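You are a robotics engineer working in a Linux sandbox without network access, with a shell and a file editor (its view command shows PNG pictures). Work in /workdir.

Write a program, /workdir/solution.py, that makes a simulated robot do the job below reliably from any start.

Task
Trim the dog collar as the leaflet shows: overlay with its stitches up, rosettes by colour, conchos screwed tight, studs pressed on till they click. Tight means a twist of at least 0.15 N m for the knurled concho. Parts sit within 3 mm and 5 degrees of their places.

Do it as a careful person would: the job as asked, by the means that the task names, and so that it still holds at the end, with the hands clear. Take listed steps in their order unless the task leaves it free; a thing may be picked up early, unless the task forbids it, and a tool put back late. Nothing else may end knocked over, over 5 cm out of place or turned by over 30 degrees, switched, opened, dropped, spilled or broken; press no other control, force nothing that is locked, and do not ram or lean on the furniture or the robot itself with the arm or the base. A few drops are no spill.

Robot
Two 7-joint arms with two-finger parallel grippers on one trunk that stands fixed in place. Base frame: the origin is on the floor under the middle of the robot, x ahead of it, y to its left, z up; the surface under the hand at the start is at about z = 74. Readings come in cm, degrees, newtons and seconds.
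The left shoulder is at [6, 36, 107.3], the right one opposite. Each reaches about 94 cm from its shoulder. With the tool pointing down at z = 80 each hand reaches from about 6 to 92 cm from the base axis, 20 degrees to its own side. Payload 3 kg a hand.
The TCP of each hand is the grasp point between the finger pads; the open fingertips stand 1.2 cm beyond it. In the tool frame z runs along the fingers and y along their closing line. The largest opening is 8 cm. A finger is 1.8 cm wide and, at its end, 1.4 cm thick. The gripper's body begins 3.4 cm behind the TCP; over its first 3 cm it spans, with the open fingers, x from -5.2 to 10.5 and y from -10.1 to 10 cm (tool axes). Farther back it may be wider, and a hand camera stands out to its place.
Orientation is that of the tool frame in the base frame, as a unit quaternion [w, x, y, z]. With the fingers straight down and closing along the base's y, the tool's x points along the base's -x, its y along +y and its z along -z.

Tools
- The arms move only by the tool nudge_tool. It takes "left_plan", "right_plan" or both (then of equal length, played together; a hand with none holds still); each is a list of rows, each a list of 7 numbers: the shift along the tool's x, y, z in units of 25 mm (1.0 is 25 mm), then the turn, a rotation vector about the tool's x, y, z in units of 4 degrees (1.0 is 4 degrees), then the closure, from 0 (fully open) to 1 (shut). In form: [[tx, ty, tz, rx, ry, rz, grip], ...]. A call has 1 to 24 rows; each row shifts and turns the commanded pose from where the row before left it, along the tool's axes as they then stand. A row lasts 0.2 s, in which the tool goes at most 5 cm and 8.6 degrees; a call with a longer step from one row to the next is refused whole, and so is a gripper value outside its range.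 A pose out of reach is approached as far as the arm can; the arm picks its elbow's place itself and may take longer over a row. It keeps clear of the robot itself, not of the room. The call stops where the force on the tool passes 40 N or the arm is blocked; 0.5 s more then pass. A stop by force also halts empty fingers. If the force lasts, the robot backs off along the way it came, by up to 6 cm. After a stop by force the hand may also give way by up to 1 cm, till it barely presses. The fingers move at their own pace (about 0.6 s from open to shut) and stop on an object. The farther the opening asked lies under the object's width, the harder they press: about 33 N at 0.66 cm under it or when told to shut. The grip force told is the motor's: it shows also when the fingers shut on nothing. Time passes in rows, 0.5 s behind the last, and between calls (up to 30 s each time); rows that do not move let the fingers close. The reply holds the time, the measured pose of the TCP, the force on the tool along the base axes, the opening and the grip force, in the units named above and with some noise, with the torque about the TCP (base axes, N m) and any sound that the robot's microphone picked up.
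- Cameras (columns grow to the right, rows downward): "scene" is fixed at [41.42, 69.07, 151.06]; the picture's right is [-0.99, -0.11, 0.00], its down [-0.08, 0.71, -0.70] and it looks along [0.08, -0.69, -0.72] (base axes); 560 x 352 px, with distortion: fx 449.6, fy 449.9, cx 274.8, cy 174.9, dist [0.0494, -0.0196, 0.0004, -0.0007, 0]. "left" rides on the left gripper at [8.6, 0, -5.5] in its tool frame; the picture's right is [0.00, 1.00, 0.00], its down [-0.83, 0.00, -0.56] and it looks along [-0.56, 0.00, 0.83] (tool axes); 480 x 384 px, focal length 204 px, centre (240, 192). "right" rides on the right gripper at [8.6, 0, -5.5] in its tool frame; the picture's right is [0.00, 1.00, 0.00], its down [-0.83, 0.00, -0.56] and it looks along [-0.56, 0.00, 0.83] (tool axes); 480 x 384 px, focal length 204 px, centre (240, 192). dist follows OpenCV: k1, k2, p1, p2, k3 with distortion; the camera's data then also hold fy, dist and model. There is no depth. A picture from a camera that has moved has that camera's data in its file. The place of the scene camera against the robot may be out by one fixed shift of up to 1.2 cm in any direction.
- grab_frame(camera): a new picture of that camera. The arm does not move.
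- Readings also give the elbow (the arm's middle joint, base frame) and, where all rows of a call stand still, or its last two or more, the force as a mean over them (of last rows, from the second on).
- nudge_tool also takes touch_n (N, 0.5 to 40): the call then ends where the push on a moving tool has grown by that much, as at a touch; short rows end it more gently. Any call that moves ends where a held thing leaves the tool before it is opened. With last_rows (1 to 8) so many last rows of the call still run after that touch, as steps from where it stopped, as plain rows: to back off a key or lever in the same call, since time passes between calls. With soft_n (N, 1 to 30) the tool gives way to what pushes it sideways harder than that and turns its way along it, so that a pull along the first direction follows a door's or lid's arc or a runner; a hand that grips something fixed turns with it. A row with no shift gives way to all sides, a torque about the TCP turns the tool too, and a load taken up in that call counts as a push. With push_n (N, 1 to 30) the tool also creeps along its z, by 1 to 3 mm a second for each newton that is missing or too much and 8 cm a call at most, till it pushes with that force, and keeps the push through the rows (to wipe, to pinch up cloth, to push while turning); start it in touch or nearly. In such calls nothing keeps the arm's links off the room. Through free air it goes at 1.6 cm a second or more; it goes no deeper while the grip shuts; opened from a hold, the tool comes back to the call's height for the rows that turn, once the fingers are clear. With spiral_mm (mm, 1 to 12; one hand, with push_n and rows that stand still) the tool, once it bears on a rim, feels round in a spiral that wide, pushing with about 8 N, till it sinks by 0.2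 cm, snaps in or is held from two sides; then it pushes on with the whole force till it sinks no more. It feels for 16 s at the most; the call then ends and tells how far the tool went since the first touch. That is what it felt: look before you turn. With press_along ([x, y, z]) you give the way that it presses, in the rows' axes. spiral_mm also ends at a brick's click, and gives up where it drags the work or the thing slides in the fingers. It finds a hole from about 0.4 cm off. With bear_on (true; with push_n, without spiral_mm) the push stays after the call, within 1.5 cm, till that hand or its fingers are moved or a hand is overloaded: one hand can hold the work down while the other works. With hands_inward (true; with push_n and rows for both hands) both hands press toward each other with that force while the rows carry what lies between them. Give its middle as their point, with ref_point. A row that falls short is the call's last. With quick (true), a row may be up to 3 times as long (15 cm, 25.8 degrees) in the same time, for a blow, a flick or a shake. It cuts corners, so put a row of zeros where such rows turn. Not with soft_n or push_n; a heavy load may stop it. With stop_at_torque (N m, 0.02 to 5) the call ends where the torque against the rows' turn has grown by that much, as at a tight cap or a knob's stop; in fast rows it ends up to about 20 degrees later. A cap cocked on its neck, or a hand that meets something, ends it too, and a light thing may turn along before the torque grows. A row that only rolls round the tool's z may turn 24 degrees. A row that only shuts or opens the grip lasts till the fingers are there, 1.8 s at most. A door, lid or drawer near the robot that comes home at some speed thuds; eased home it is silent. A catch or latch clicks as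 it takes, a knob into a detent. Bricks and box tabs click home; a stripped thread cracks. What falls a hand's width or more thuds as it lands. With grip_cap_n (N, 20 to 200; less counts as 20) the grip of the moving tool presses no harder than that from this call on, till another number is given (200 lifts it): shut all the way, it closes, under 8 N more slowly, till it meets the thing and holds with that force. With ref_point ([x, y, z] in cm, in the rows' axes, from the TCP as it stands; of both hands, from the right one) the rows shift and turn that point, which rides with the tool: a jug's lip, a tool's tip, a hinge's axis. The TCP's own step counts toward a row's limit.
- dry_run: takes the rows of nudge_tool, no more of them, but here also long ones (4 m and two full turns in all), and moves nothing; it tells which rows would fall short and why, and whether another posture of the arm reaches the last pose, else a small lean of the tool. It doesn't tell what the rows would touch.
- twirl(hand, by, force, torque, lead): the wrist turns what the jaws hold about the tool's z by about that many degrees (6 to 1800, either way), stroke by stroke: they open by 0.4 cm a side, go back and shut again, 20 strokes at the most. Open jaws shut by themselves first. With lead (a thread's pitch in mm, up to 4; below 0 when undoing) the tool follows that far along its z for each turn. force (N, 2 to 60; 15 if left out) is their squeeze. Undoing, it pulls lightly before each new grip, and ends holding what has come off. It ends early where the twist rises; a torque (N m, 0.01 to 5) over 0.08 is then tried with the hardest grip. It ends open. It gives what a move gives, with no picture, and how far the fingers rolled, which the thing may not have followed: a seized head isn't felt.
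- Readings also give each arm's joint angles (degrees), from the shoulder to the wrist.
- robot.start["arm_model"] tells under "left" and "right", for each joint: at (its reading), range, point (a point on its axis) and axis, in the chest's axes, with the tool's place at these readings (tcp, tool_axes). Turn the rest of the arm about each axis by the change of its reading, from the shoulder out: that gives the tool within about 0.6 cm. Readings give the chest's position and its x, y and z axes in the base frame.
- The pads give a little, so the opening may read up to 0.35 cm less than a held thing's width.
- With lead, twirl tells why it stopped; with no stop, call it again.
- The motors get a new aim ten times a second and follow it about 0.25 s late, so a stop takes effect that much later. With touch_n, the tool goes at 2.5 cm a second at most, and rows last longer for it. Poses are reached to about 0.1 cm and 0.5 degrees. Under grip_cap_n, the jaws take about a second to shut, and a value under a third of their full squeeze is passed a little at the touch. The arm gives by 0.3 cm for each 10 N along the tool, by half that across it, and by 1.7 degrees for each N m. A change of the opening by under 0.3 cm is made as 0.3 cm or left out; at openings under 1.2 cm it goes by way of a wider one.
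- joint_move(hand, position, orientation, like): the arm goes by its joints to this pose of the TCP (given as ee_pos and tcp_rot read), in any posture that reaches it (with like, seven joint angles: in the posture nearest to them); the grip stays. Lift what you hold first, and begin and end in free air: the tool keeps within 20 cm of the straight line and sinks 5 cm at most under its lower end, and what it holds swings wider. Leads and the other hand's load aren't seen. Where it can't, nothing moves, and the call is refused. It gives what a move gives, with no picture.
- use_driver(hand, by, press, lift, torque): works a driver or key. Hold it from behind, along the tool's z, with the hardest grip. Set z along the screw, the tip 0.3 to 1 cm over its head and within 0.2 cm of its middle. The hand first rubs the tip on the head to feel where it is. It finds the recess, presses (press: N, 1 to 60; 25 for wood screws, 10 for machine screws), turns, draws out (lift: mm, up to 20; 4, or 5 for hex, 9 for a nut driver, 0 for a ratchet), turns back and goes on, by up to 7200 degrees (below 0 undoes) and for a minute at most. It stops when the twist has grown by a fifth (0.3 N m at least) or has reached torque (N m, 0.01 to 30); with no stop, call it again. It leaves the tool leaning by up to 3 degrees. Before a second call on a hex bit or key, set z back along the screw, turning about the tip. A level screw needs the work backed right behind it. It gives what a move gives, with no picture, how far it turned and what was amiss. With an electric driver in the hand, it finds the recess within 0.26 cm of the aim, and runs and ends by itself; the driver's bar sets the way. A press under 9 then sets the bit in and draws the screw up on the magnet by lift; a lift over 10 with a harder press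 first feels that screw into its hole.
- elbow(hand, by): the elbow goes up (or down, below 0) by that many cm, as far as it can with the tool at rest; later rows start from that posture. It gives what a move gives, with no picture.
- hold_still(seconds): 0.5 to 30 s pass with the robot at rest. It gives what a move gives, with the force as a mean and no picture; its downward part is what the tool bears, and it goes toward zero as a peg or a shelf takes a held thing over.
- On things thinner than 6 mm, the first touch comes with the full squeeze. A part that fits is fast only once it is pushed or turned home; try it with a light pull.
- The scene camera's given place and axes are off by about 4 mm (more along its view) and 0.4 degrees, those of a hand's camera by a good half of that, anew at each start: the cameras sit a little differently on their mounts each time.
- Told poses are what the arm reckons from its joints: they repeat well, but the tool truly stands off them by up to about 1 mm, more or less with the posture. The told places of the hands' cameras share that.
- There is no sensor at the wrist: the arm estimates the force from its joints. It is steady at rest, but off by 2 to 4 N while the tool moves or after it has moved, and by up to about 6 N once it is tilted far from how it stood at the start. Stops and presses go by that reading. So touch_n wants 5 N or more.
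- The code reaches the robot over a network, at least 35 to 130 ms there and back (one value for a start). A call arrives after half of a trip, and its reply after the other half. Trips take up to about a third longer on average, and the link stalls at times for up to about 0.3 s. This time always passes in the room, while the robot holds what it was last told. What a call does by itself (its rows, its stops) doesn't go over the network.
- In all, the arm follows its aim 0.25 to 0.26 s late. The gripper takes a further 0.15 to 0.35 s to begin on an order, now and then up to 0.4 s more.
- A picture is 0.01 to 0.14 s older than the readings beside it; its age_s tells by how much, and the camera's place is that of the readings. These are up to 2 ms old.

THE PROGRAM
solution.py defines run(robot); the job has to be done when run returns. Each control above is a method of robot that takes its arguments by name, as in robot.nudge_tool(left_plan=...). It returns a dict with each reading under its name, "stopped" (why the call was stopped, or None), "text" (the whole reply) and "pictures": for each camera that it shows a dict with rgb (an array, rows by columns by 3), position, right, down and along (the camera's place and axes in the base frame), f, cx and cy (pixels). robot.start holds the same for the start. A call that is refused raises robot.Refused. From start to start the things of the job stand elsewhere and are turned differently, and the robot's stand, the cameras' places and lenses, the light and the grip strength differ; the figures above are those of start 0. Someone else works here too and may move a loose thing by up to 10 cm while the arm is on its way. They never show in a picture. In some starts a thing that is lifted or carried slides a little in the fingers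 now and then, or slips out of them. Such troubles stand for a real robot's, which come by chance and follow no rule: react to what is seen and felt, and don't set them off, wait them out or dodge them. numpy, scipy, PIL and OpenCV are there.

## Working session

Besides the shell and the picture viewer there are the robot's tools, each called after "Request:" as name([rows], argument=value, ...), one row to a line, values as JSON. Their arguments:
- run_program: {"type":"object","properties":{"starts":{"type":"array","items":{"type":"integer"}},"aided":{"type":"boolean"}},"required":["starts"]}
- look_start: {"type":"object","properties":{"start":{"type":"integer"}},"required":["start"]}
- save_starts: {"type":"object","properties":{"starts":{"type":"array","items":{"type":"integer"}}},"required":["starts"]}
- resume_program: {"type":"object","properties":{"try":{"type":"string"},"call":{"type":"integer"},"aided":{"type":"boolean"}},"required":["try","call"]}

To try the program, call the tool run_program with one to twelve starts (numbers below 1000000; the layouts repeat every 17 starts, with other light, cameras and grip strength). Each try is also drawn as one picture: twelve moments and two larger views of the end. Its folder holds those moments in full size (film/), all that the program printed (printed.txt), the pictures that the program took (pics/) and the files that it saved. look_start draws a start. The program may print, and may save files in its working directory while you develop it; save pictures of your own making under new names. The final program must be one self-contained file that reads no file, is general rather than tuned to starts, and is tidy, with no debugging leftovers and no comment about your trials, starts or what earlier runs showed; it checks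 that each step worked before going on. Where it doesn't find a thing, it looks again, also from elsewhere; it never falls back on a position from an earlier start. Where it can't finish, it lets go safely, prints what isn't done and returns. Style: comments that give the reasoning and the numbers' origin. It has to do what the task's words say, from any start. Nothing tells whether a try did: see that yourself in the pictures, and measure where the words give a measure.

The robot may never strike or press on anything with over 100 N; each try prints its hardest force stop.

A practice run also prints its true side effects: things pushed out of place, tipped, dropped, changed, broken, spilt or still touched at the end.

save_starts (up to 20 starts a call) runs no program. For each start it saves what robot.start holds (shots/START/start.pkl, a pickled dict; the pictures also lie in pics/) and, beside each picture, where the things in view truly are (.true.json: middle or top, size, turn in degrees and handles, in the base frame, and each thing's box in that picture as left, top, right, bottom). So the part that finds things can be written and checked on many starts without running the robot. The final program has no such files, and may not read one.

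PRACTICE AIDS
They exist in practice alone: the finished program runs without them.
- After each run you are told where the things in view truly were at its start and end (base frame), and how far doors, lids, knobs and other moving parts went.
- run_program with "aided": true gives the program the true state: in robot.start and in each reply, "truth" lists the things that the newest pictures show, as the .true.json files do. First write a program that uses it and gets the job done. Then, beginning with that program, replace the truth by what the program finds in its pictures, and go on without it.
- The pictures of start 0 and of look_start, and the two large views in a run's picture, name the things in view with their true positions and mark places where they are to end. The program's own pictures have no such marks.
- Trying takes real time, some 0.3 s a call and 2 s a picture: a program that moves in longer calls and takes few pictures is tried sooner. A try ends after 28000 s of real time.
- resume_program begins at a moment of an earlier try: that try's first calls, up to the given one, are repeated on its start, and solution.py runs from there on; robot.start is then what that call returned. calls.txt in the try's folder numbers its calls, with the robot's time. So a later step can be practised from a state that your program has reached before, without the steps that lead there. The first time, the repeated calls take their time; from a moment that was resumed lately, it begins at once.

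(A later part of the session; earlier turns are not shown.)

```bash
cd /workdir && cat src/75_job.py src/80_run.py
```

```text
# ---------------------------------------------------------------- the job
# For each part: its seat's height over the collar; how far it drops over its post's tip (a rosette right
# down, the others till thread or catch begins); the most it may then stand over its seat; and the likeness
# halfway between what pictures give with the part on the post and without it.
Mount = namedtuple("Mount", "seat drop gap likeness")
MOUNTS = {ROSETTE: Mount(OVERLAY_SIZE[2], TALL_POST - OVERLAY_SIZE[2] - 0.1, 0.3, 0.5),
          CONCHO: Mount(OVERLAY_SIZE[2] + ROSETTE.height, 0.3, 0.6, 0.29),
          STUD: Mount(OVERLAY_SIZE[2], 0.4, 0.45, 0.52)}
THREAD_TURN, THREAD_LEAD = 1440, 0.7          # degrees till a concho is home, and mm a turn


class Job(Handler):
    def __init__(self, robot):
        super().__init__(robot)
        self.colours = None
        self.collar = None          # its frame as last seen from the post in hand
        self.lowered = None         # the kind and post of a part that may already be on

    # ------------------------------------------------------------ getting ready
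    def prepare(self):
        arm = self.use(self.arms[0])
        for place in ((48, 0, 102), (42, 8, 106), (56, -6, 106)):
            collar = find_jig(arm.look_from(np.array(place), 0))
            if collar is not None:
                break
        else:
            raise Stuck("the collar's jig isn't to be seen")
        for arm in self.arms:
            arm.bench = Bench(collar)
        for arm, lookouts in zip(self.arms, (("far", "left"), ("right",))):
            self.use(arm)
            for name in lookouts:
                self.survey(arm.bench.at(*LOOKOUTS[name]))
            self.attempt(self.calibrate, arm)
        self.read_colours()

    def calibrate(self, arm):
        """Touch the board for its height, then see the collar from all round."""
        self.use(arm)
        spot, yaw = self.free_spots(arm.bench.at(-8, 0))[0], arm.usual_yaw()
        arm.travel(aim(spot + TRAVEL * UP, yaw))
        arm.shut()
        touch = aim(spot + FINGERTIP * UP, yaw)
        arm.move(raised(touch, 2.2), step=2)
        if arm.feel(raised(touch, 0.8), step=0.3) or not arm.feel(raised(touch, -1.0)):     # any higher, it's a part
            raise Trouble("the board wasn't felt where it was seen")
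        bench = Bench(raised(arm.bench.collar, arm.tool[2, 3] - FINGERTIP - arm.bench.top))
        arm.travel(aim(bench.at(0, 0, TRAVEL), yaw))
        views = [arm.look()]
        # Turning shows where the camera sits on the hand; two heights show which way it looks.
        views += [arm.look_from(bench.at(0, y * arm.side, height), yaw + swing * arm.side) for y, height, swing in
                  ((2, 8.5, 90), (2, 8.5, 45), (2, 8.5, 0), (2, 8.5, -45), (2, 8.5, -90), (6, TRAVEL, 0))]
        result = calibrate(views, bench.collar)
        if result is None:
            raise Trouble(f"the {arm.name} camera's views of the collar don't agree")
        arm.correction, arm.bench = result[0], Bench(result[1])
        arm.middle += finger_middle(views[0])

    def read_colours(self):
        """Read the leaflet, pitched so that it shows above the fingers.

        It takes two like readings that name just the rosettes that were seen, or four that don't.
        """
        arm, votes = self.arm, Counter()
        lying = sorted(part.kind for part in self.loose if KINDS[part.kind].shape is ROSETTE and part.likeness > SURE)
        for (x, height), y in product(((0, 24), (2, 21), (-3, 26)), (0, -5, 5)):
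            self.colours = read_leaflet(arm.look_from(arm.bench.at(x, y, height), 0, -35), arm.bench)
            if self.colours:
                votes[self.colours] += 1 + (sorted(self.colours) == lying)
                if votes[self.colours] >= 4:
                    return
        raise Stuck("the leaflet can't be read")

    # ------------------------------------------------------------ over the posts
    def see_collar(self):
        """Measure the collar from where the hand is, so that the arm's errors there cancel."""
        arm, here = self.arm, self.arm.tool
        self.collar = track_seams(arm.look(), arm.bench.collar, COLLAR_SEAMS)
        for change in ((-3, 0, -1, 0, 0, 0), (0, 0, -2, 0, 0, 30), (0, 0, -2, 0, 0, -30)):
            if self.collar is None:
                arm.move(moved(here, change), step=1.5)
                self.collar = track_seams(arm.look(), arm.bench.collar, COLLAR_SEAMS)
                arm.move(here, step=1.5)
        if self.collar is None:
            self.follow_board()

    def follow_board(self):
        """The board lies loose on the table, and a push can slide it. The posts tell where to."""
        view, before = self.arm.look(), self.arm.bench.collar
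        self.collar = track_seams(view, track_posts(view, before), COLLAR_SEAMS)
        if self.collar is None:
            raise Stuck("the collar is no longer in its place")
        shift = raised(self.collar, before[2, 3] - self.collar[2, 3]) @ np.linalg.inv(before)
        for arm in self.arms:
            arm.bench = Bench(shift @ arm.bench.collar)

    def thread_on(self, first_touch, depth):
        """Lower the held part from where it meets a post's tip; True if it sank about this deep."""
        arm = self.arm

        def sunk():
            return first_touch[2, 3] - arm.tool[2, 3]

        arm.close_in(first_touch, 0.3)
        arm.feel(raised(first_touch, -depth - 0.15))
        if -0.35 < sunk() < depth - 0.13:             # any higher, it stands on something other than the tip
            arm.play(arm.still(3), push_n=8, spiral_mm=4)
        return sunk() > max(depth - 0.2, depth / 2)   # the part's height in the fingers is known to 0.15

    def over(self, post, height):
        return aim(self.post(post, height, self.collar), self.arm.usual_yaw(self.collar))

    def gap_under(self, shape, post):
        """Rise and look how far the part stands over its seat, to about a mm; None if it isn't on the post."""
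        arm, mount = self.arm, MOUNTS[shape]
        centre = self.post(post, mount.seat + shape.height / 2, self.collar)
        arm.lift()
        for swing in (0, 45, -45):                    # from some sides a shiny wall only mirrors its ground
            arm.travel(self.over(post, mount.seat + shape.height + 3.6) @ pose((0, 0, 0), turn(swing * UP)))
            view = arm.look()
            shifts = grid([0], span(0.12, 0.03), span(0.9, 0.02)) @ arm.tool[:3, :3].T
            seen = best_shift(shape, [view], centre, UP, shifts, 0.7)
            gap = (seen.centre - centre)[2]
            if likeness(shape, view, seen, share=1) > mount.likeness and -0.35 < gap < mount.gap:
                return gap
        return None

    # ------------------------------------------------------------ the overlay
    def take_overlay(self):
        """Pick the overlay up by its middle."""
        for x, y in ((4, 0), (0, 6), (0, -6), (-8, 0), (-14, 0)):
            rough = find_overlay(self.arm.look_from(self.arm.bench.at(x, y, 25), 0), self.arm.bench)
            if rough is not None:
                break
        else:
            raise Trouble("the overlay isn't to be seen")
        arm = self.use_for(rough[:3, 3], self.post(0))
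        self.hover(0, TRAVEL - COLLAR_THICK)                              # the overlay will hide the collar here
        strap, (x, y, _) = rough, arm.bench.local(rough[:3, 3])
        along = POST_PITCH / 2 - y % POST_PITCH if abs(x) < 4.5 else 0    # by the collar, the fingers go between posts
        again = count_near(self.tried, rough[:3, 3])                      # an earlier look found it at the same place
        if self.tried:
            self.right_overlay(rough, along)
        self.tried.append(rough[:3, 3])
        # The leaflet leans over the board's far edge, within the gripper's half width of the overlay.
        # So the hand stays back, opened wide, and its far finger draws the overlay along the rests.
        back = np.clip(x - 11.5, 0, 1.5)
        arm.open(OVERLAY_SIZE[0] + 1.0 + 2 * back)

        def grip_on(frame):
            return aim(apply(frame, (-back, along, FINGERTIP - OVERLAY_SIZE[2] - 0.15)), arm.usual_yaw(frame))

        for height in (5, 4):
            arm.travel(raised(grip_on(strap), height))
            view = arm.look()
            strap = track_overlay(view, strap)
            if strap is None:
                raise Trouble("the overlay doesn't lie flat where it was seen")
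        if not again and end_step(view, strap) < 0.15:                    # a true end gives over 0.3, else under 0.05
            raise Trouble("the overlay has been moved")
        self.reach_down(self.over_floor(grip_on(strap), OVERLAY_SIZE[0] + 1.0), "overlay")
        arm.open(OVERLAY_SIZE[0] + 0.5)
        arm.grasp("overlay", OVERLAY_SIZE[0], strap[:3, 3], UP)
        arm.lift()

    def over_floor(self, grip, opening):
        """The grip, raised if need be, so that the open fingers, 1.4 thick, just clear the board and the bare jig."""
        bench = self.arm.bench
        floor = bench.top + COLLAR_THICK * bench.within(grip[:3, 3], *JIG, opening / 2 + 1.4)
        return raised(grip, max(floor + FINGERTIP + 0.06 - grip[2, 3], 0))

    def right_overlay(self, rough, along):
        """A fall may leave the overlay leaning on something or standing on an edge. If so, get it to lie flat."""
        arm, bench, yaw = self.arm, self.arm.bench, self.arm.usual_yaw(rough)
        x, y, _ = bench.local(rough[:3, 3])
        views = [arm.look_from(bench.at(min(x + dx, 13), y - 4 * arm.side, 6.5), yaw) for dx in (-6, 0, 6)]
        strap = leaning_overlay(views, bench, rough)
        lean = angle_between(strap[:3, 2], UP)
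        if lean < 5:
            return
        face = apply(strap, grid(span(OVERLAY_SIZE[0] / 2, 0.1), [along], [0]))
        face = face[face[:, 2].argsort()]
        if lean < 20 and bench.within(face[-1], *JIG, 0.3) and face[0, 2] < bench.top + COLLAR_THICK + 0.05:
            self.shove_onto_jig(face[0], yaw)
            raise Trouble("the overlay hung over a rail")
        # Centred on what the fingertips get at, the grip doesn't wedge the overlay against a rail or the rests.
        opening = np.linalg.norm((face[-1] - face[0])[:2]) + 1.6
        grip = self.over_floor(aim(np.append(face.mean(0)[:2], face[0, 2] - 0.6 + FINGERTIP), yaw), opening)
        grip[:2, 3] = face[face[:, 2] >= min(grip[2, 3] - FINGERTIP, face[-1, 2])].mean(0)[:2]
        arm.travel(raised(grip, 4))
        arm.open(opening)
        if arm.feel(grip, step=0.25):
            arm.move(raised(arm.tool, 0.25))
        # Up to some 20 degrees the pads hold its edges. Any steeper, it rears up between them, which takes a moment.
        arm.shut()
        arm.play(arm.still(5))
        reared = arm.reading("grip_width") < 1
        arm.grasp("overlay", OVERLAY_SIZE[2] if reared else OVERLAY_SIZE[0] - 0.1, arm.tool[:3, 3], UP)
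        if reared:
            self.topple(-np.sign(strap[:3, 2] @ bench.collar[:3, 0]))
        raise Trouble("the overlay didn't lie flat")

    def shove_onto_jig(self, edge, yaw):
        """Push the overlay by its low edge till it lies on the jig. A grip would slide it off, into a narrow gap."""
        arm, bench = self.arm, self.arm.bench
        x, y, _ = bench.local(edge)
        # The shut fingers start half a cm from that edge, and end as far from the rail.
        start, end = (aim(bench.at(np.sign(x) * (at + 1.9), y, FINGERTIP + 0.08), yaw) for at in (abs(x), RAIL_X[1]))
        arm.travel(raised(start, 3.2))
        arm.shut()
        self.reach_down(start, "overlay")
        arm.feel(end, step=0.25)

    def topple(self, way):
        """Stand the overlay, held by its faces, on the rests, and tip it this way along x: away from its stitches."""
        arm, bench = self.arm, self.arm.bench
        foot = bench.at(np.mean(RESTS_X) - 0.4 - way, 0, RESTS_HEIGHT)
        tool = pose(foot, turn(-10 * bench.collar[:3, 1])) @ aim(FINGERTIP * UP, arm.usual_yaw())   # off the leaflet
        arm.lift()
        arm.travel(raised(tool, 1.2))
        arm.feel(raised(tool, -0.4))
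        # Opened a little, the fingers keep it from falling. Then their tips, 1.6 up, push it well past its
        # tipping angle of 7 degrees, and it falls as they rise.
        arm.open(1.3)
        arm.move(raised(tool, 1.6), step=0.5)
        tool = pose(1.2 * way * bench.collar[:3, 0]) @ tool
        arm.move(raised(tool, 1.6), step=0.3)
        arm.move(raised(tool, 3.4), step=0.3)

    def clear_collar(self):
        """A falling overlay can flick rosettes onto the collar. They have to go before the overlay is laid."""
        strays = [part for part in self.loose if KINDS[part.kind].shape is ROSETTE
                  and self.arm.bench.on_jig(part.centre) and not count_near(self.mistaken, part.centre)]
        for part in strays:
            self.clear_hand()
            self.use_for(part.centre)
            self.pick(part)
        if strays:
            raise Trouble("a rosette lay in the overlay's way")

    def mount_overlay(self):
        self.take_overlay()
        self.clear_collar()
        arm, seat = self.arm, raised(self.collar, OVERLAY_SIZE[2])
        # A third of a degree uses up the holes' play at the outer posts, so the later tries feel for it.
        for twist in (0, 0, 0.3, -0.3):
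            arm.travel(aim(arm.bench.at(0, 0, TRAVEL), arm.usual_yaw()))
            strap = track_overlay(arm.look(), pose(apply(arm.tool, arm.held.centre), seat[:3, :3]))
            if strap is None:
                raise Trouble("the overlay has shifted in the fingers")
            tool = moved(seat, (0, 0, 0, 0, 0, twist)) @ np.linalg.inv(strap) @ arm.tool
            if self.thread_on(raised(tool, TALL_POST), TALL_POST - 0.25):     # then the fingertips meet the collar
                break
        else:
            raise Trouble("the overlay doesn't go over the posts")
        arm.open(OVERLAY_SIZE[0] + 0.9)
        arm.move(raised(arm.tool, 4.5), step=1.5)
        strap = track_seams(arm.look(), seat, OVERLAY_SEAMS)
        if strap is None or np.linalg.norm((strap - seat)[:3, 3]) > 0.25:
            raise Trouble("the overlay doesn't lie flat on the collar")

    # ------------------------------------------------------------ rosettes, conchos and studs
    def mount(self, kind, post):
        """Bring a part onto its post, unless an earlier attempt has left one there, and fasten it."""
        shape = KINDS[kind].shape
        if not self.already_on(kind, post):
            self.set_on(kind, post)
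        if shape is ROSETTE:
            self.square_up(post)
        centre = self.post(post, MOUNTS[shape].seat + shape.height / 2)
        self.mounted.append(Obstacle(centre, shape.radius, centre[2] + shape.height / 2))
        self.loose = [part for part in self.loose if np.linalg.norm((part.centre - centre)[:2]) > 0.9]
        if shape is CONCHO:
            self.tighten(post)
        if shape is STUD:
            self.press(post)

    def hover(self, post, height, offset=np.eye(4)):
        self.collar = self.arm.bench.collar
        self.arm.travel(self.over(post, height) @ offset)
        self.see_collar()

    def already_on(self, kind, post):
        caught = kind == "concho" and count_near(self.caught, self.post(post))
        if not caught and self.lowered != (kind, post):
            return False
        self.use_for(self.post(post)).open(8)
        self.hover(post, TRAVEL)
        return caught or self.gap_under(KINDS[kind].shape, post) is not None

    def set_on(self, kind, post):
        """Fetch a part, drop it over its post and see that it sits there."""
        self.fetch(kind, self.post(post))
        arm, shape = self.arm, KINDS[kind].shape
        tip, offset = (SHORT_POST if post % 2 else TALL_POST) + shape.height / 2, pose(-arm.held.centre)
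        self.lowered = kind, post                     # even one that slips on the way may land on its post
        for each in self.arms:
            each.clicked = False
        self.hover(post, tip + 2.0, offset)
        sank = self.thread_on(self.over(post, tip) @ offset, MOUNTS[shape].drop)
        # A part that has slid in the fingers is on its post sooner than reckoned; the spiral then feels it held.
        if not (sank or arm.clicked or "held from two sides" in arm.reply["text"] or self.hangs_on_post()):
            raise Trouble(f"the {kind} doesn't go on its post")
        arm.open(2 * shape.radius + 0.9)
        if self.gap_under(shape, post) is None and not arm.clicked:
            raise Trouble(f"the {kind} doesn't sit on its post")

    def square_up(self, post):
        """A rosette may have turned on its way. Turn it back on its post, till two petals point across the collar."""
        arm, seat = self.use_for(self.post(post)), MOUNTS[ROSETTE].seat
        arm.open(2 * ROSETTE.radius + 0.9)
        for _ in range(4):
            self.hover(post, seat + ROSETTE.height + 3.6)
            centre, yaw = self.post(post, seat + ROSETTE.height / 2, self.collar), arm.usual_yaw(self.collar)
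            off = off_square(arm.look(), centre, yaw)
            if abs(off) < 3:                          # with the measure's error, that is within the 5 degrees allowed
                return
            self.reach_down(aim(self.post(post, seat + FINGERTIP + 0.05, self.collar), yaw + off), "rosette")
            arm.shut()
            arm.move(aim(arm.tool[:3, 3], yaw))
            arm.open(2 * ROSETTE.radius + 0.9)
            arm.lift()
        print("A rosette sits on its post, but its petals may not lie square.")

    def vacant(self, kind):
        """The fingers have the last word: where they find no part, the next attempt fetches one."""
        self.lowered, self.astray = None, True
        self.mounted.pop()
        return Trouble(f"the fingers find no {kind} on the post")

    def tighten(self, post):
        """Screw a concho home. The fingertips stay 2.5 mm over the short posts, which their circle crosses."""
        arm, turned = self.arm, 0
        grip = self.over(post, SHORT_POST + FINGERTIP + 0.25)
        arm.travel(raised(grip, 2.2))
        # A third over the 0.15 N m asked, as the wrist only estimates it; less if the pads slip before that.
        for torque in [0.2] * 6 + [0.17]:
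            # The hand creeps up by as much as 0.6 mm a stroke, so it's set anew after every three.
            arm.open(2 * CONCHO.radius + 0.9)
            self.reach_down(grip, "concho")
            arm.shut()
            if arm.reading("grip_width") < CONCHO.radius:
                raise self.vacant("concho")
            arm.reply = self.robot.twirl(hand=arm.name, by=450, force=15, torque=torque, lead=THREAD_LEAD)
            turned += arm.reply.get("fingers rolled", 0)
            if "rose to the torque" in arm.reply["text"]:
                break
        else:
            raise Trouble("the concho doesn't come tight")
        arm.open(2 * CONCHO.radius + 0.9)
        # A concho that has caught askew binds early and high. Home, it stands 3 mm lower than loose.
        gap = self.gap_under(CONCHO, post)
        if turned < THREAD_TURN - 90 and (gap is None or gap > 0.2):
            raise Trouble("the concho isn't down on its rosette")

    def press(self, post):
        """Press a stud home with the shut fingertips; a grip on its smooth wall can slip before the click."""
        arm = self.arm
        if any(each.clicked for each in self.arms):
            return
        top = self.over(post, MOUNTS[STUD].seat + STUD.height + FINGERTIP)
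        arm.travel(raised(top, 2.4))
        arm.shut()
        arm.move(raised(top, 0.8), step=1)
        touched = arm.feel(raised(top, -0.5)) or arm.tool[2, 3] > top[2, 3] - 0.35
        # The arm gives 0.3 cm for 10 N, so each row adds about 6 N. The studs click at about 20 N.
        for _ in range(8):
            if touched and not arm.clicked and arm.reading("force")[2] < 30:
                arm.play([[0, 0, 0.08, 0, 0, 0, arm.closure]])
        arm.move(raised(top, 1.0), step=1)
        if not arm.clicked:
            raise self.vacant("stud")

    # ------------------------------------------------------------ the whole
    def attempt(self, step, *arguments):
        """Do a step; after a mishap clear the hand, look where things now lie, and do it again."""
        for repeat in range(14):
            try:
                if repeat:
                    place = self.arm.tool[:3, 3]
                    self.clear_hand()
                    self.survey(np.append(place[:2] - (3, 0), self.arm.bench.top + 19))
                return step(*arguments)
            except Trouble as trouble:
                reason = str(trouble)
                self.astray |= self.lowered == arguments                  # it happened on the way to the post
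                print(f"Once more: {reason}.")
        raise Stuck(reason)

    def lay_overlay(self):
        self.attempt(self.mount_overlay)

    def set_rosettes(self):
        for post, kind in zip(TALL_POSTS[::-1], self.colours):
            self.attempt(self.mount, kind, post)

    def screw_conchos(self):
        for post in TALL_POSTS:
            self.attempt(self.square_up, post)        # a rosette is free to turn till its concho clamps it
            self.attempt(self.mount, "concho", post)

    def press_studs(self):
        for post in SHORT_POSTS:
            self.attempt(self.mount, "stud", post)

    def withdraw(self):
        """Leave nothing in the hand, and the hand clear of the work. What can't be set down is let go of."""
        arm = self.arm or self.arms[0]
        for step in [self.clear_hand] * bool(arm.held) + [arm.let_go, arm.rise]:
            try:
                step()
            except (Trouble, self.robot.Refused) as trouble:
                print(f"While withdrawing: {trouble}.")


def run(robot):
    job = Job(robot)
    stages = [("reading the leaflet", job.prepare), ("the overlay", job.lay_overlay),
              ("the rosettes", job.set_rosettes), ("the conchos", job.screw_conchos), ("the studs", job.press_studs)]
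    try:
        while stages:
            stages[0][1]()
            stages.pop(0)
        print("The collar is trimmed.")
    except (Stuck, Trouble, robot.Refused) as reason:
        print(f"Not finished: {', '.join(name for name, _ in stages)}. The reason: {reason}.")
    job.withdraw()
```

Request:
run_program(starts=[3,4,6,8,9,10,13,16], aided=true)

```text
start 3: the program ran to its end; ended at 669 s after 598 calls; force stops 0; side effects: none; picture: runs/036_start3/film.png
truly, at the start (base frame, cm): overlay strap middle [74.7, 6.5, 76.3], turned -90.0 degrees; teal leather rosette middle [69.0, 28.5, 76.4], turned -90.0 degrees; red leather rosette middle [69.0, -7.5, 76.4], turned -90.0 degrees; cream leather rosette middle [69.0, -15.5, 76.4], turned -90.0 degrees; red leather rosette middle [69.0, 20.5, 76.4], turned -90.0 degrees; teal leather rosette middle [69.0, 12.5, 76.4], turned -90.0 degrees; knurled concho middle [52.7, 34.9, 76.1], turned 119.0 degrees; knurled concho middle [52.4, 24.3, 76.1], turned -90.0 degrees; knurled concho middle [51.2, 11.7, 76.1], turned 78.0 degrees; knurled concho middle [46.4, 22.1, 76.1], turned -123.0 degrees; knurled concho middle [46.3, 16.4, 76.1], turned 72.0 degrees; brass stud middle [53.6, 1.7, 76.0], turned 80.0 degrees; brass stud middle [54.3, -8.5, 76.0], turned 168.0 degrees; brass stud middle [55.0, -11.5, 76.0], turned 90.0 degrees; brass stud middle [44.7, 0.0, 76.0], turned -176.0 degrees; brass stud middle [44.7, -3.6, 76.0], turned 100.0 degrees
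truly, at the end (base frame, cm): overlay strap middle [62.1, 6.5, 76.0], turned -90.0 degrees; teal leather rosette middle [62.1, -6.2, 76.4], turned -90.0 degrees; red leather rosette middle [62.1, 0.2, 76.4], turned 61.0 degrees; knurled concho middle [51.2, 11.7, 76.1], turned 78.0 degrees; brass stud middle [53.6, 1.7, 76.0], turned 80.0 degrees; brass stud middle [54.3, -8.5, 76.0], turned 168.0 degrees; brass stud middle [55.0, -11.5, 76.0], turned 90.0 degrees; brass stud middle [44.7, 0.0, 76.0], turned -176.0 degrees; brass stud middle [44.7, -3.6, 76.0], turned 100.0 degrees; brass stud middle [45.5, -11.2, 76.0], turned 38.0 degrees; dog collar middle [62.0, 5.9, 76.3], turned -90.0 degrees; collar board middle [60.5, 6.5, 75.3], turned -90.0 degrees; collar leaflet middle [95.4, 7.8, 87.3], turned -85.0 degrees
669.0

start 4: the program ran to its end; ended at 719 s after 636 calls; force stops 0; side effects: none; picture: runs/036_start4/film.png
truly, at the start (base frame, cm): overlay strap middle [79.7, -3.5, 76.3], turned -90.0 degrees; teal leather rosette middle [74.0, 18.5, 76.4], turned -90.0 degrees; red leather rosette middle [74.0, -17.5, 76.4], turned -90.0 degrees; cream leather rosette middle [74.0, -25.5, 76.4], turned -90.0 degrees; red leather rosette middle [74.0, 10.5, 76.4], turned -90.0 degrees; teal leather rosette middle [74.0, 2.5, 76.4], turned -90.0 degrees; knurled concho middle [60.0, 18.5, 76.1], turned 90.0 degrees; knurled concho middle [60.0, 12.5, 76.1], turned 90.0 degrees; knurled concho middle [60.3, -1.7, 76.1], turned 6.0 degrees; knurled concho middle [53.4, 9.5, 76.1], turned -151.0 degrees; knurled concho middle [57.8, 5.3, 76.1], turned -29.0 degrees; brass stud middle [61.4, -13.0, 76.0], turned -103.0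 degrees; brass stud middle [60.0, -16.5, 76.0], turned 90.0 degrees; brass stud middle [60.3, -20.2, 76.0], turned -169.0 degrees; brass stud middle [56.5, -13.9, 76.0], turned -92.0 degrees; brass stud middle [55.7, -18.2, 76.0], turned -2.0 degrees
truly, at the end (base frame, cm): overlay strap middle [67.0, -3.5, 76.0], turned -90.0 degrees; teal leather rosette middle [66.9, 9.2, 76.4], turned -89.0 degrees; red leather rosette middle [67.0, -9.9, 76.4], turned 60.0 degrees; cream leather rosette middle [67.0, -3.6, 76.4], turned -90.0 degrees; red leather rosette middle [66.9, 2.8, 76.4], turned -178.0 degrees; teal leather rosette middle [67.0, -16.3, 76.4], turned 118.0 degrees; knurled concho middle [60.0, 18.5, 76.1], turned 90.0 degrees; knurled concho middle [60.0, 12.5, 76.1], turned 90.0 degrees; knurled concho middle [60.3, -1.7, 76.1], turned 6.0 degrees; knurled concho middle [53.4, 9.5, 76.1], turned -152.0 degrees; knurled concho middle [57.8, 5.3, 76.1], turned -29.0 degrees; brass stud middle [61.4, -13.0, 76.0], turned -103.0 degrees; brass stud middle [60.0, -16.5, 76.0], turned 90.0 degrees; brass stud middle [60.3, -20.2, 76.0], turned -169.0 degrees; brass stud middle [56.5, -13.9, 76.0], turned -92.0 degrees; brass stud middle [55.7, -18.2, 76.0], turned -2.0 degrees
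719.0

start 6: the program ran to its end; ended at 436 s after 431 calls; force stops 0; side effects: none; picture: runs/036_start6/film.png
truly, at the start (base frame, cm): overlay strap middle [64.7, -3.5, 76.3], turned -90.0 degrees; teal leather rosette middle [59.0, 18.5, 76.4], turned -90.0 degrees; red leather rosette middle [59.0, -17.5, 76.4], turned -90.0 degrees; cream leather rosette middle [59.0, -25.5, 76.4], turned -90.0 degrees; red leather rosette middle [59.0, 10.5, 76.4], turned -90.0 degrees; teal leather rosette middle [59.0, 2.5, 76.4], turned -90.0 degrees; knurled concho middle [44.3, 24.6, 76.1], turned 93.0 degrees; knurled concho middle [45.0, 12.5, 76.1], turned 90.0 degrees; knurled concho middle [44.6, 4.5, 76.1], turned 161.0 degrees; knurled concho middle [36.8, 15.6, 76.1], turned 36.0 degrees; knurled concho middle [35.8, 3.6, 76.1], turned 170.0 degrees; brass stud middle [46.6, -13.0, 76.0], turned 25.0 degrees; brass stud middle [46.7, -18.0, 76.0], turned -94.0 degrees; brass stud middle [45.0, -21.5, 76.0], turned 90.0 degrees; brass stud middle [35.9, -13.6, 76.0], turned -54.0 degrees; brass stud middle [34.3, -18.5, 76.0], turned 4.0 degrees
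truly, at the end (base frame, cm): overlay strap middle [63.0, -3.8, 76.3], turned -86.0 degrees; teal leather rosette middle [59.0, 18.5, 76.4], turned -90.0 degrees; red leather rosette middle [62.5, -17.7, 75.6], turned -36.0 degrees; cream leather rosette middle [59.0, -25.5, 76.4], turned -90.0 degrees; red leather rosette middle [63.4, 14.5, 75.6], turned -179.0 degrees; teal leather rosette middle [60.7, 7.3, 75.6], turned 141.0 degrees; knurled concho middle [44.3, 24.6, 76.1], turned 93.0 degrees; knurled concho middle [45.0, 12.5, 76.1], turned 90.0 degrees; knurled concho middle [44.6, 4.5, 76.1], turned 161.0 degrees; knurled concho middle [36.8, 15.6, 76.1], turned 36.0 degrees; knurled concho middle [35.8, 3.6, 76.1], turned 170.0 degrees; brass stud middle [46.6, -13.0, 76.0], turned 25.0 degrees; brass stud middle [46.7, -18.0, 76.0], turned -94.0 degrees; brass stud middle [45.0, -21.5, 76.0], turned 90.0 degrees; brass stud middle [35.9, -13.6, 76.0], turned -54.0 degrees; brass stud middle [34.3, -18.5, 76.0], turned 4.0 degrees
436.2

start 8: the program ran to its end; ended at 678 s after 610 calls; force stops 0; side effects: none; picture: runs/036_start8/film.png
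truly, at the start (base frame, cm): overlay strap middle [69.7, -3.5, 76.3], turned -90.0 degrees; teal leather rosette middle [64.0, 18.5, 76.4], turned -90.0 degrees; red leather rosette middle [64.0, -17.5, 76.4], turned -90.0 degrees; cream leather rosette middle [64.0, -25.5, 76.4], turned -90.0 degrees; red leather rosette middle [64.0, 10.5, 76.4], turned -90.0 degrees; teal leather rosette middle [64.0, 2.5, 76.4], turned -90.0 degrees; knurled concho middle [46.8, 18.0, 76.1], turned -108.0 degrees; knurled concho middle [50.0, 12.5, 76.1], turned 90.0 degrees; knurled concho middle [46.7, -1.2, 76.1], turned 170.0 degrees; knurled concho middle [43.9, 9.1, 76.1], turned -67.0 degrees; knurled concho middle [40.7, -2.0, 76.1], turned 58.0 degrees; brass stud middle [50.0, -11.5, 76.0], turned 90.0 degrees; brass stud middle [47.2, -18.1, 76.0], turned 11.0 degrees; brass stud middle [50.1, -20.0, 76.0], turned 87.0 degrees; brass stud middle [44.5, -11.5, 76.0], turned 90.0 degrees; brass stud middle [44.5, -16.5, 76.0], turned 90.0 degrees
truly, at the end (base frame, cm): overlay strap middle [57.0, -3.5, 76.0], turned -90.0 degrees; teal leather rosette middle [57.0, -16.3, 76.4], turned -90.0 degrees; red leather rosette middle [57.0, 2.9, 76.4], turned 119.0 degrees; cream leather rosette middle [57.0, -3.4, 76.4], turned -90.0 degrees; red leather rosette middle [57.1, -9.9, 76.4], turned 30.0 degrees; teal leather rosette middle [57.0, 9.3, 76.4], turned 151.0 degrees; knurled concho middle [46.8, 18.0, 76.1], turned -108.0 degrees; knurled concho middle [50.0, 12.5, 76.1], turned 90.0 degrees; knurled concho middle [46.7, -1.2, 76.1], turned 170.0 degrees; knurled concho middle [43.9, 9.1, 76.1], turned -67.0 degrees; knurled concho middle [40.7, -2.0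, 76.1], turned 58.0 degrees; brass stud middle [50.0, -11.5, 76.0], turned 90.0 degrees; brass stud middle [47.2, -18.1, 76.0], turned 11.0 degrees; brass stud middle [50.1, -20.0, 76.0], turned 87.0 degrees; brass stud middle [44.5, -11.5, 76.0], turned 90.0 degrees; brass stud middle [44.5, -16.5, 76.0], turned 90.0 degrees
677.9

start 9: the program ran to its end; ended at 1011 s after 836 calls; force stops 1, the hardest at 40 N; side effects: none; picture: runs/036_start9/film.png
truly, at the start (base frame, cm): overlay strap middle [74.7, 1.5, 76.3], turned -90.0 degrees; teal leather rosette middle [69.0, 23.5, 76.4], turned -90.0 degrees; red leather rosette middle [69.0, -12.5, 76.4], turned -90.0 degrees; cream leather rosette middle [69.0, -20.5, 76.4], turned -90.0 degrees; red leather rosette middle [69.0, 15.5, 76.4], turned -90.0 degrees; teal leather rosette middle [69.0, 7.5, 76.4], turned -90.0 degrees; knurled concho middle [56.1, 25.5, 76.1], turned 87.0 degrees; knurled concho middle [55.0, 17.5, 76.1], turned 90.0 degrees; knurled concho middle [55.0, 11.5, 76.1], turned 90.0 degrees; knurled concho middle [45.5, 20.1, 76.1], turned 53.0 degrees; knurled concho middle [49.2, 8.4, 76.1], turned -175.0 degrees; brass stud middle [56.5, -4.6, 76.0], turned 143.0 degrees; brass stud middle [57.2, -10.2, 76.0], turned -175.0 degrees; brass stud middle [55.0, -16.5, 76.0], turned 90.0 degrees; brass stud middle [49.9, -4.6, 76.0], turned -42.0 degrees; brass stud middle [49.8, -8.3, 76.0], turned 30.0 degrees
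truly, at the end (base frame, cm): overlay strap middle [61.9, 1.4, 76.0], turned -90.0 degrees; teal leather rosette middle [62.0, 14.2, 76.4], turned -90.0 degrees; red leather rosette middle [81.3, -16.2, 74.2], turned 120.0 degrees; cream leather rosette middle [62.0, 1.5, 76.4], turned -90.0 degrees; red leather rosette middle [62.0, 7.8, 76.4], turned -90.0 degrees; teal leather rosette middle [76.6, 9.3, 75.6], turned -143.0 degrees; knurled concho middle [56.1, 25.5, 76.1], turned 87.0 degrees; knurled concho middle [55.0, 17.5, 76.1], turned 90.0 degrees; knurled concho middle [55.0, 11.5, 76.1], turned 90.0 degrees; knurled concho middle [45.5, 20.1, 76.1], turned 53.0 degrees; knurled concho middle [49.2, 8.4, 76.1], turned -175.0 degrees; brass stud middle [56.5, -4.6, 76.0], turned 143.0 degrees; brass stud middle [57.2, -10.2, 76.0], turned -175.0 degrees; brass stud middle [55.0, -16.5, 76.0], turned 90.0 degrees; brass stud middle [49.9, -4.6, 76.0], turned -42.0 degrees; brass stud middle [49.8, -8.3, 76.0], turned 30.0 degrees
1011.1

start 10: the program ran to its end; ended at 515 s after 489 calls; force stops 0; side effects: none; picture: runs/036_start10/film.png
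truly, at the start (base frame, cm): overlay strap middle [74.7, 6.5, 76.3], turned -90.0 degrees; teal leather rosette middle [69.0, 28.5, 76.4], turned -90.0 degrees; red leather rosette middle [69.0, -7.5, 76.4], turned -90.0 degrees; cream leather rosette middle [69.0, -15.5, 76.4], turned -90.0 degrees; red leather rosette middle [69.0, 20.5, 76.4], turned -90.0 degrees; teal leather rosette middle [69.0, 12.5, 76.4], turned -90.0 degrees; knurled concho middle [56.0, 30.0, 76.1], turned -88.0 degrees; knurled concho middle [53.3, 25.4, 76.1], turned 122.0 degrees; knurled concho middle [54.1, 8.0, 76.1], turned 124.0 degrees; knurled concho middle [47.4, 25.3, 76.1], turned 53.0 degrees; knurled concho middle [50.2, 12.5, 76.1], turned 102.0 degrees; brass stud middle [52.7, 2.7, 76.0], turned 87.0 degrees; brass stud middle [55.0, -6.5, 76.0], turned 90.0 degrees; brass stud middle [55.6, -10.6, 76.0], turned 163.0 degrees; brass stud middle [45.0, 1.8, 76.0], turned -21.0 degrees; brass stud middle [46.4, -1.2, 76.0], turned -30.0 degrees
truly, at the end (base frame, cm): overlay strap middle [61.4, 6.5, 76.0], turned -90.0 degrees; teal leather rosette middle [61.4, -6.3, 76.4], turned -90.0 degrees; red leather rosette middle [61.5, 0.1, 76.4], turned -90.0 degrees; knurled concho middle [46.9, 25.4, 76.1], turned 53.0 degrees; brass stud middle [52.2, 2.8, 76.0], turned 87.0 degrees; brass stud middle [54.5, -6.4, 76.0], turned 90.0 degrees; brass stud middle [55.1, -10.5, 76.0], turned 163.0 degrees; brass stud middle [45.9, -1.2, 76.0], turned -30.0 degrees; brass stud middle [49.0, -11.5, 76.0], turned 90.0 degrees; dog collar middle [61.5, 5.9, 76.3], turned -90.0 degrees; collar board middle [60.0, 6.6, 75.3], turned -90.0 degrees; collar leaflet middle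 [95.7, 2.2, 87.3], turned -101.0 degrees
515.2

start 13: the program ran to its end; ended at 672 s after 600 calls; force stops 0; side effects: none; picture: runs/036_start13/film.png
truly, at the start (base frame, cm): overlay strap middle [69.7, 1.5, 76.3], turned -90.0 degrees; teal leather rosette middle [64.0, 23.5, 76.4], turned -90.0 degrees; red leather rosette middle [64.0, -12.5, 76.4], turned -90.0 degrees; cream leather rosette middle [64.0, -20.5, 76.4], turned -90.0 degrees; red leather rosette middle [64.0, 15.5, 76.4], turned -90.0 degrees; teal leather rosette middle [64.0, 7.5, 76.4], turned -90.0 degrees; knurled concho middle [46.9, 32.2, 76.1], turned -41.0 degrees; knurled concho middle [50.8, 17.3, 76.1], turned -94.0 degrees; knurled concho middle [48.4, 9.9, 76.1], turned 89.0 degrees; knurled concho middle [42.1, 18.1, 76.1], turned 112.0 degrees; knurled concho middle [42.4, 11.0, 76.1], turned -160.0 degrees; brass stud middle [46.2, -9.6, 76.0], turned -24.0 degrees; brass stud middle [52.3, -13.4, 76.0], turned -46.0 degrees; brass stud middle [50.0, -16.5, 76.0], turned 90.0 degrees; brass stud middle [41.6, -5.9, 76.0], turned -114.0 degrees; brass stud middle [40.6, -13.2, 76.0], turned 167.0 degrees
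truly, at the end (base frame, cm): overlay strap middle [56.8, 1.6, 76.0], turned -90.0 degrees; teal leather rosette middle [56.8, -11.3, 76.4], turned -90.0 degrees; red leather rosette middle [56.8, -4.8, 76.4], turned -61.0 degrees; cream leather rosette middle [56.7, 1.6, 76.4], turned -88.0 degrees; red leather rosette middle [56.8, 8.0, 76.4], turned -90.0 degrees; teal leather rosette middle [56.8, 14.4, 76.4], turned -90.0 degrees; knurled concho middle [46.7, 32.2, 76.1], turned -41.0 degrees; knurled concho middle [50.6, 17.3, 76.1], turned -94.0 degrees; knurled concho middle [48.2, 9.9, 76.1], turned 89.0 degrees; knurled concho middle [41.9, 18.1, 76.1], turned 112.0 degrees; knurled concho middle [42.2, 11.0, 76.1], turned -160.0 degrees; brass stud middle [46.1, -9.6, 76.0], turned -24.0 degrees; brass stud middle [52.1, -13.4, 76.0], turned -46.0 degrees; brass stud middle [49.9, -16.5, 76.0], turned 90.0 degrees; brass stud middle [41.5, -5.9, 76.0], turned -114.0 degrees; brass stud middle [40.5, -13.2, 76.0], turned 167.0 degrees
671.8

start 16: the program ran to its end; ended at 487 s after 451 calls; force stops 0; side effects: none; picture: runs/036_start16/film.png
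truly, at the start (base frame, cm): overlay strap middle [59.7, 1.5, 76.3], turned -90.0 degrees; teal leather rosette middle [54.0, 23.5, 76.4], turned -90.0 degrees; red leather rosette middle [54.0, -12.5, 76.4], turned -90.0 degrees; cream leather rosette middle [54.0, -20.5, 76.4], turned -90.0 degrees; red leather rosette middle [54.0, 15.5, 76.4], turned -90.0 degrees; teal leather rosette middle [54.0, 7.5, 76.4], turned -90.0 degrees; knurled concho middle [41.0, 22.5, 76.1], turned 108.0 degrees; knurled concho middle [40.0, 17.5, 76.1], turned 90.0 degrees; knurled concho middle [39.6, 3.8, 76.1], turned 22.0 degrees; knurled concho middle [32.3, 20.1, 76.1], turned 73.0 degrees; knurled concho middle [30.9, 9.1, 76.1], turned 49.0 degrees; brass stud middle [42.0, -3.0, 76.0], turned 119.0 degrees; brass stud middle [40.0, -11.5, 76.0], turned 90.0 degrees; brass stud middle [40.0, -16.5, 76.0], turned 90.0 degrees; brass stud middle [36.5, -5.0, 76.0], turned 130.0 degrees; brass stud middle [36.2, -11.7, 76.0], turned 157.0 degrees
truly, at the end (base frame, cm): overlay strap middle [46.9, 1.4, 76.0], turned -90.0 degrees; teal leather rosette middle [47.0, -11.3, 76.4], turned -91.0 degrees; red leather rosette middle [46.9, -4.8, 76.4], turned -90.0 degrees; cream leather rosette middle [47.0, 1.6, 76.4], turned -90.0 degrees; red leather rosette middle [47.0, 7.9, 76.4], turned 61.0 degrees; teal leather rosette middle [46.9, 14.3, 76.4], turned 0.0 degrees; knurled concho middle [40.9, 22.5, 76.1], turned 108.0 degrees; knurled concho middle [39.9, 17.5, 76.1], turned 90.0 degrees; knurled concho middle [39.5, 3.8, 76.1], turned 22.0 degrees; knurled concho middle [32.2, 20.1, 76.1], turned 73.0 degrees; knurled concho middle [30.8, 9.1, 76.1], turned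 49.0 degrees; brass stud middle [41.9, -3.0, 76.0], turned 119.0 degrees; brass stud middle [39.9, -11.5, 76.0], turned 90.0 degrees; brass stud middle [39.9, -16.5, 76.0], turned 90.0 degrees; brass stud middle [36.4, -5.0, 76.0], turned 130.0 degrees; brass stud middle [36.1, -11.7, 76.0], turned 157.0 degrees
487.4
```

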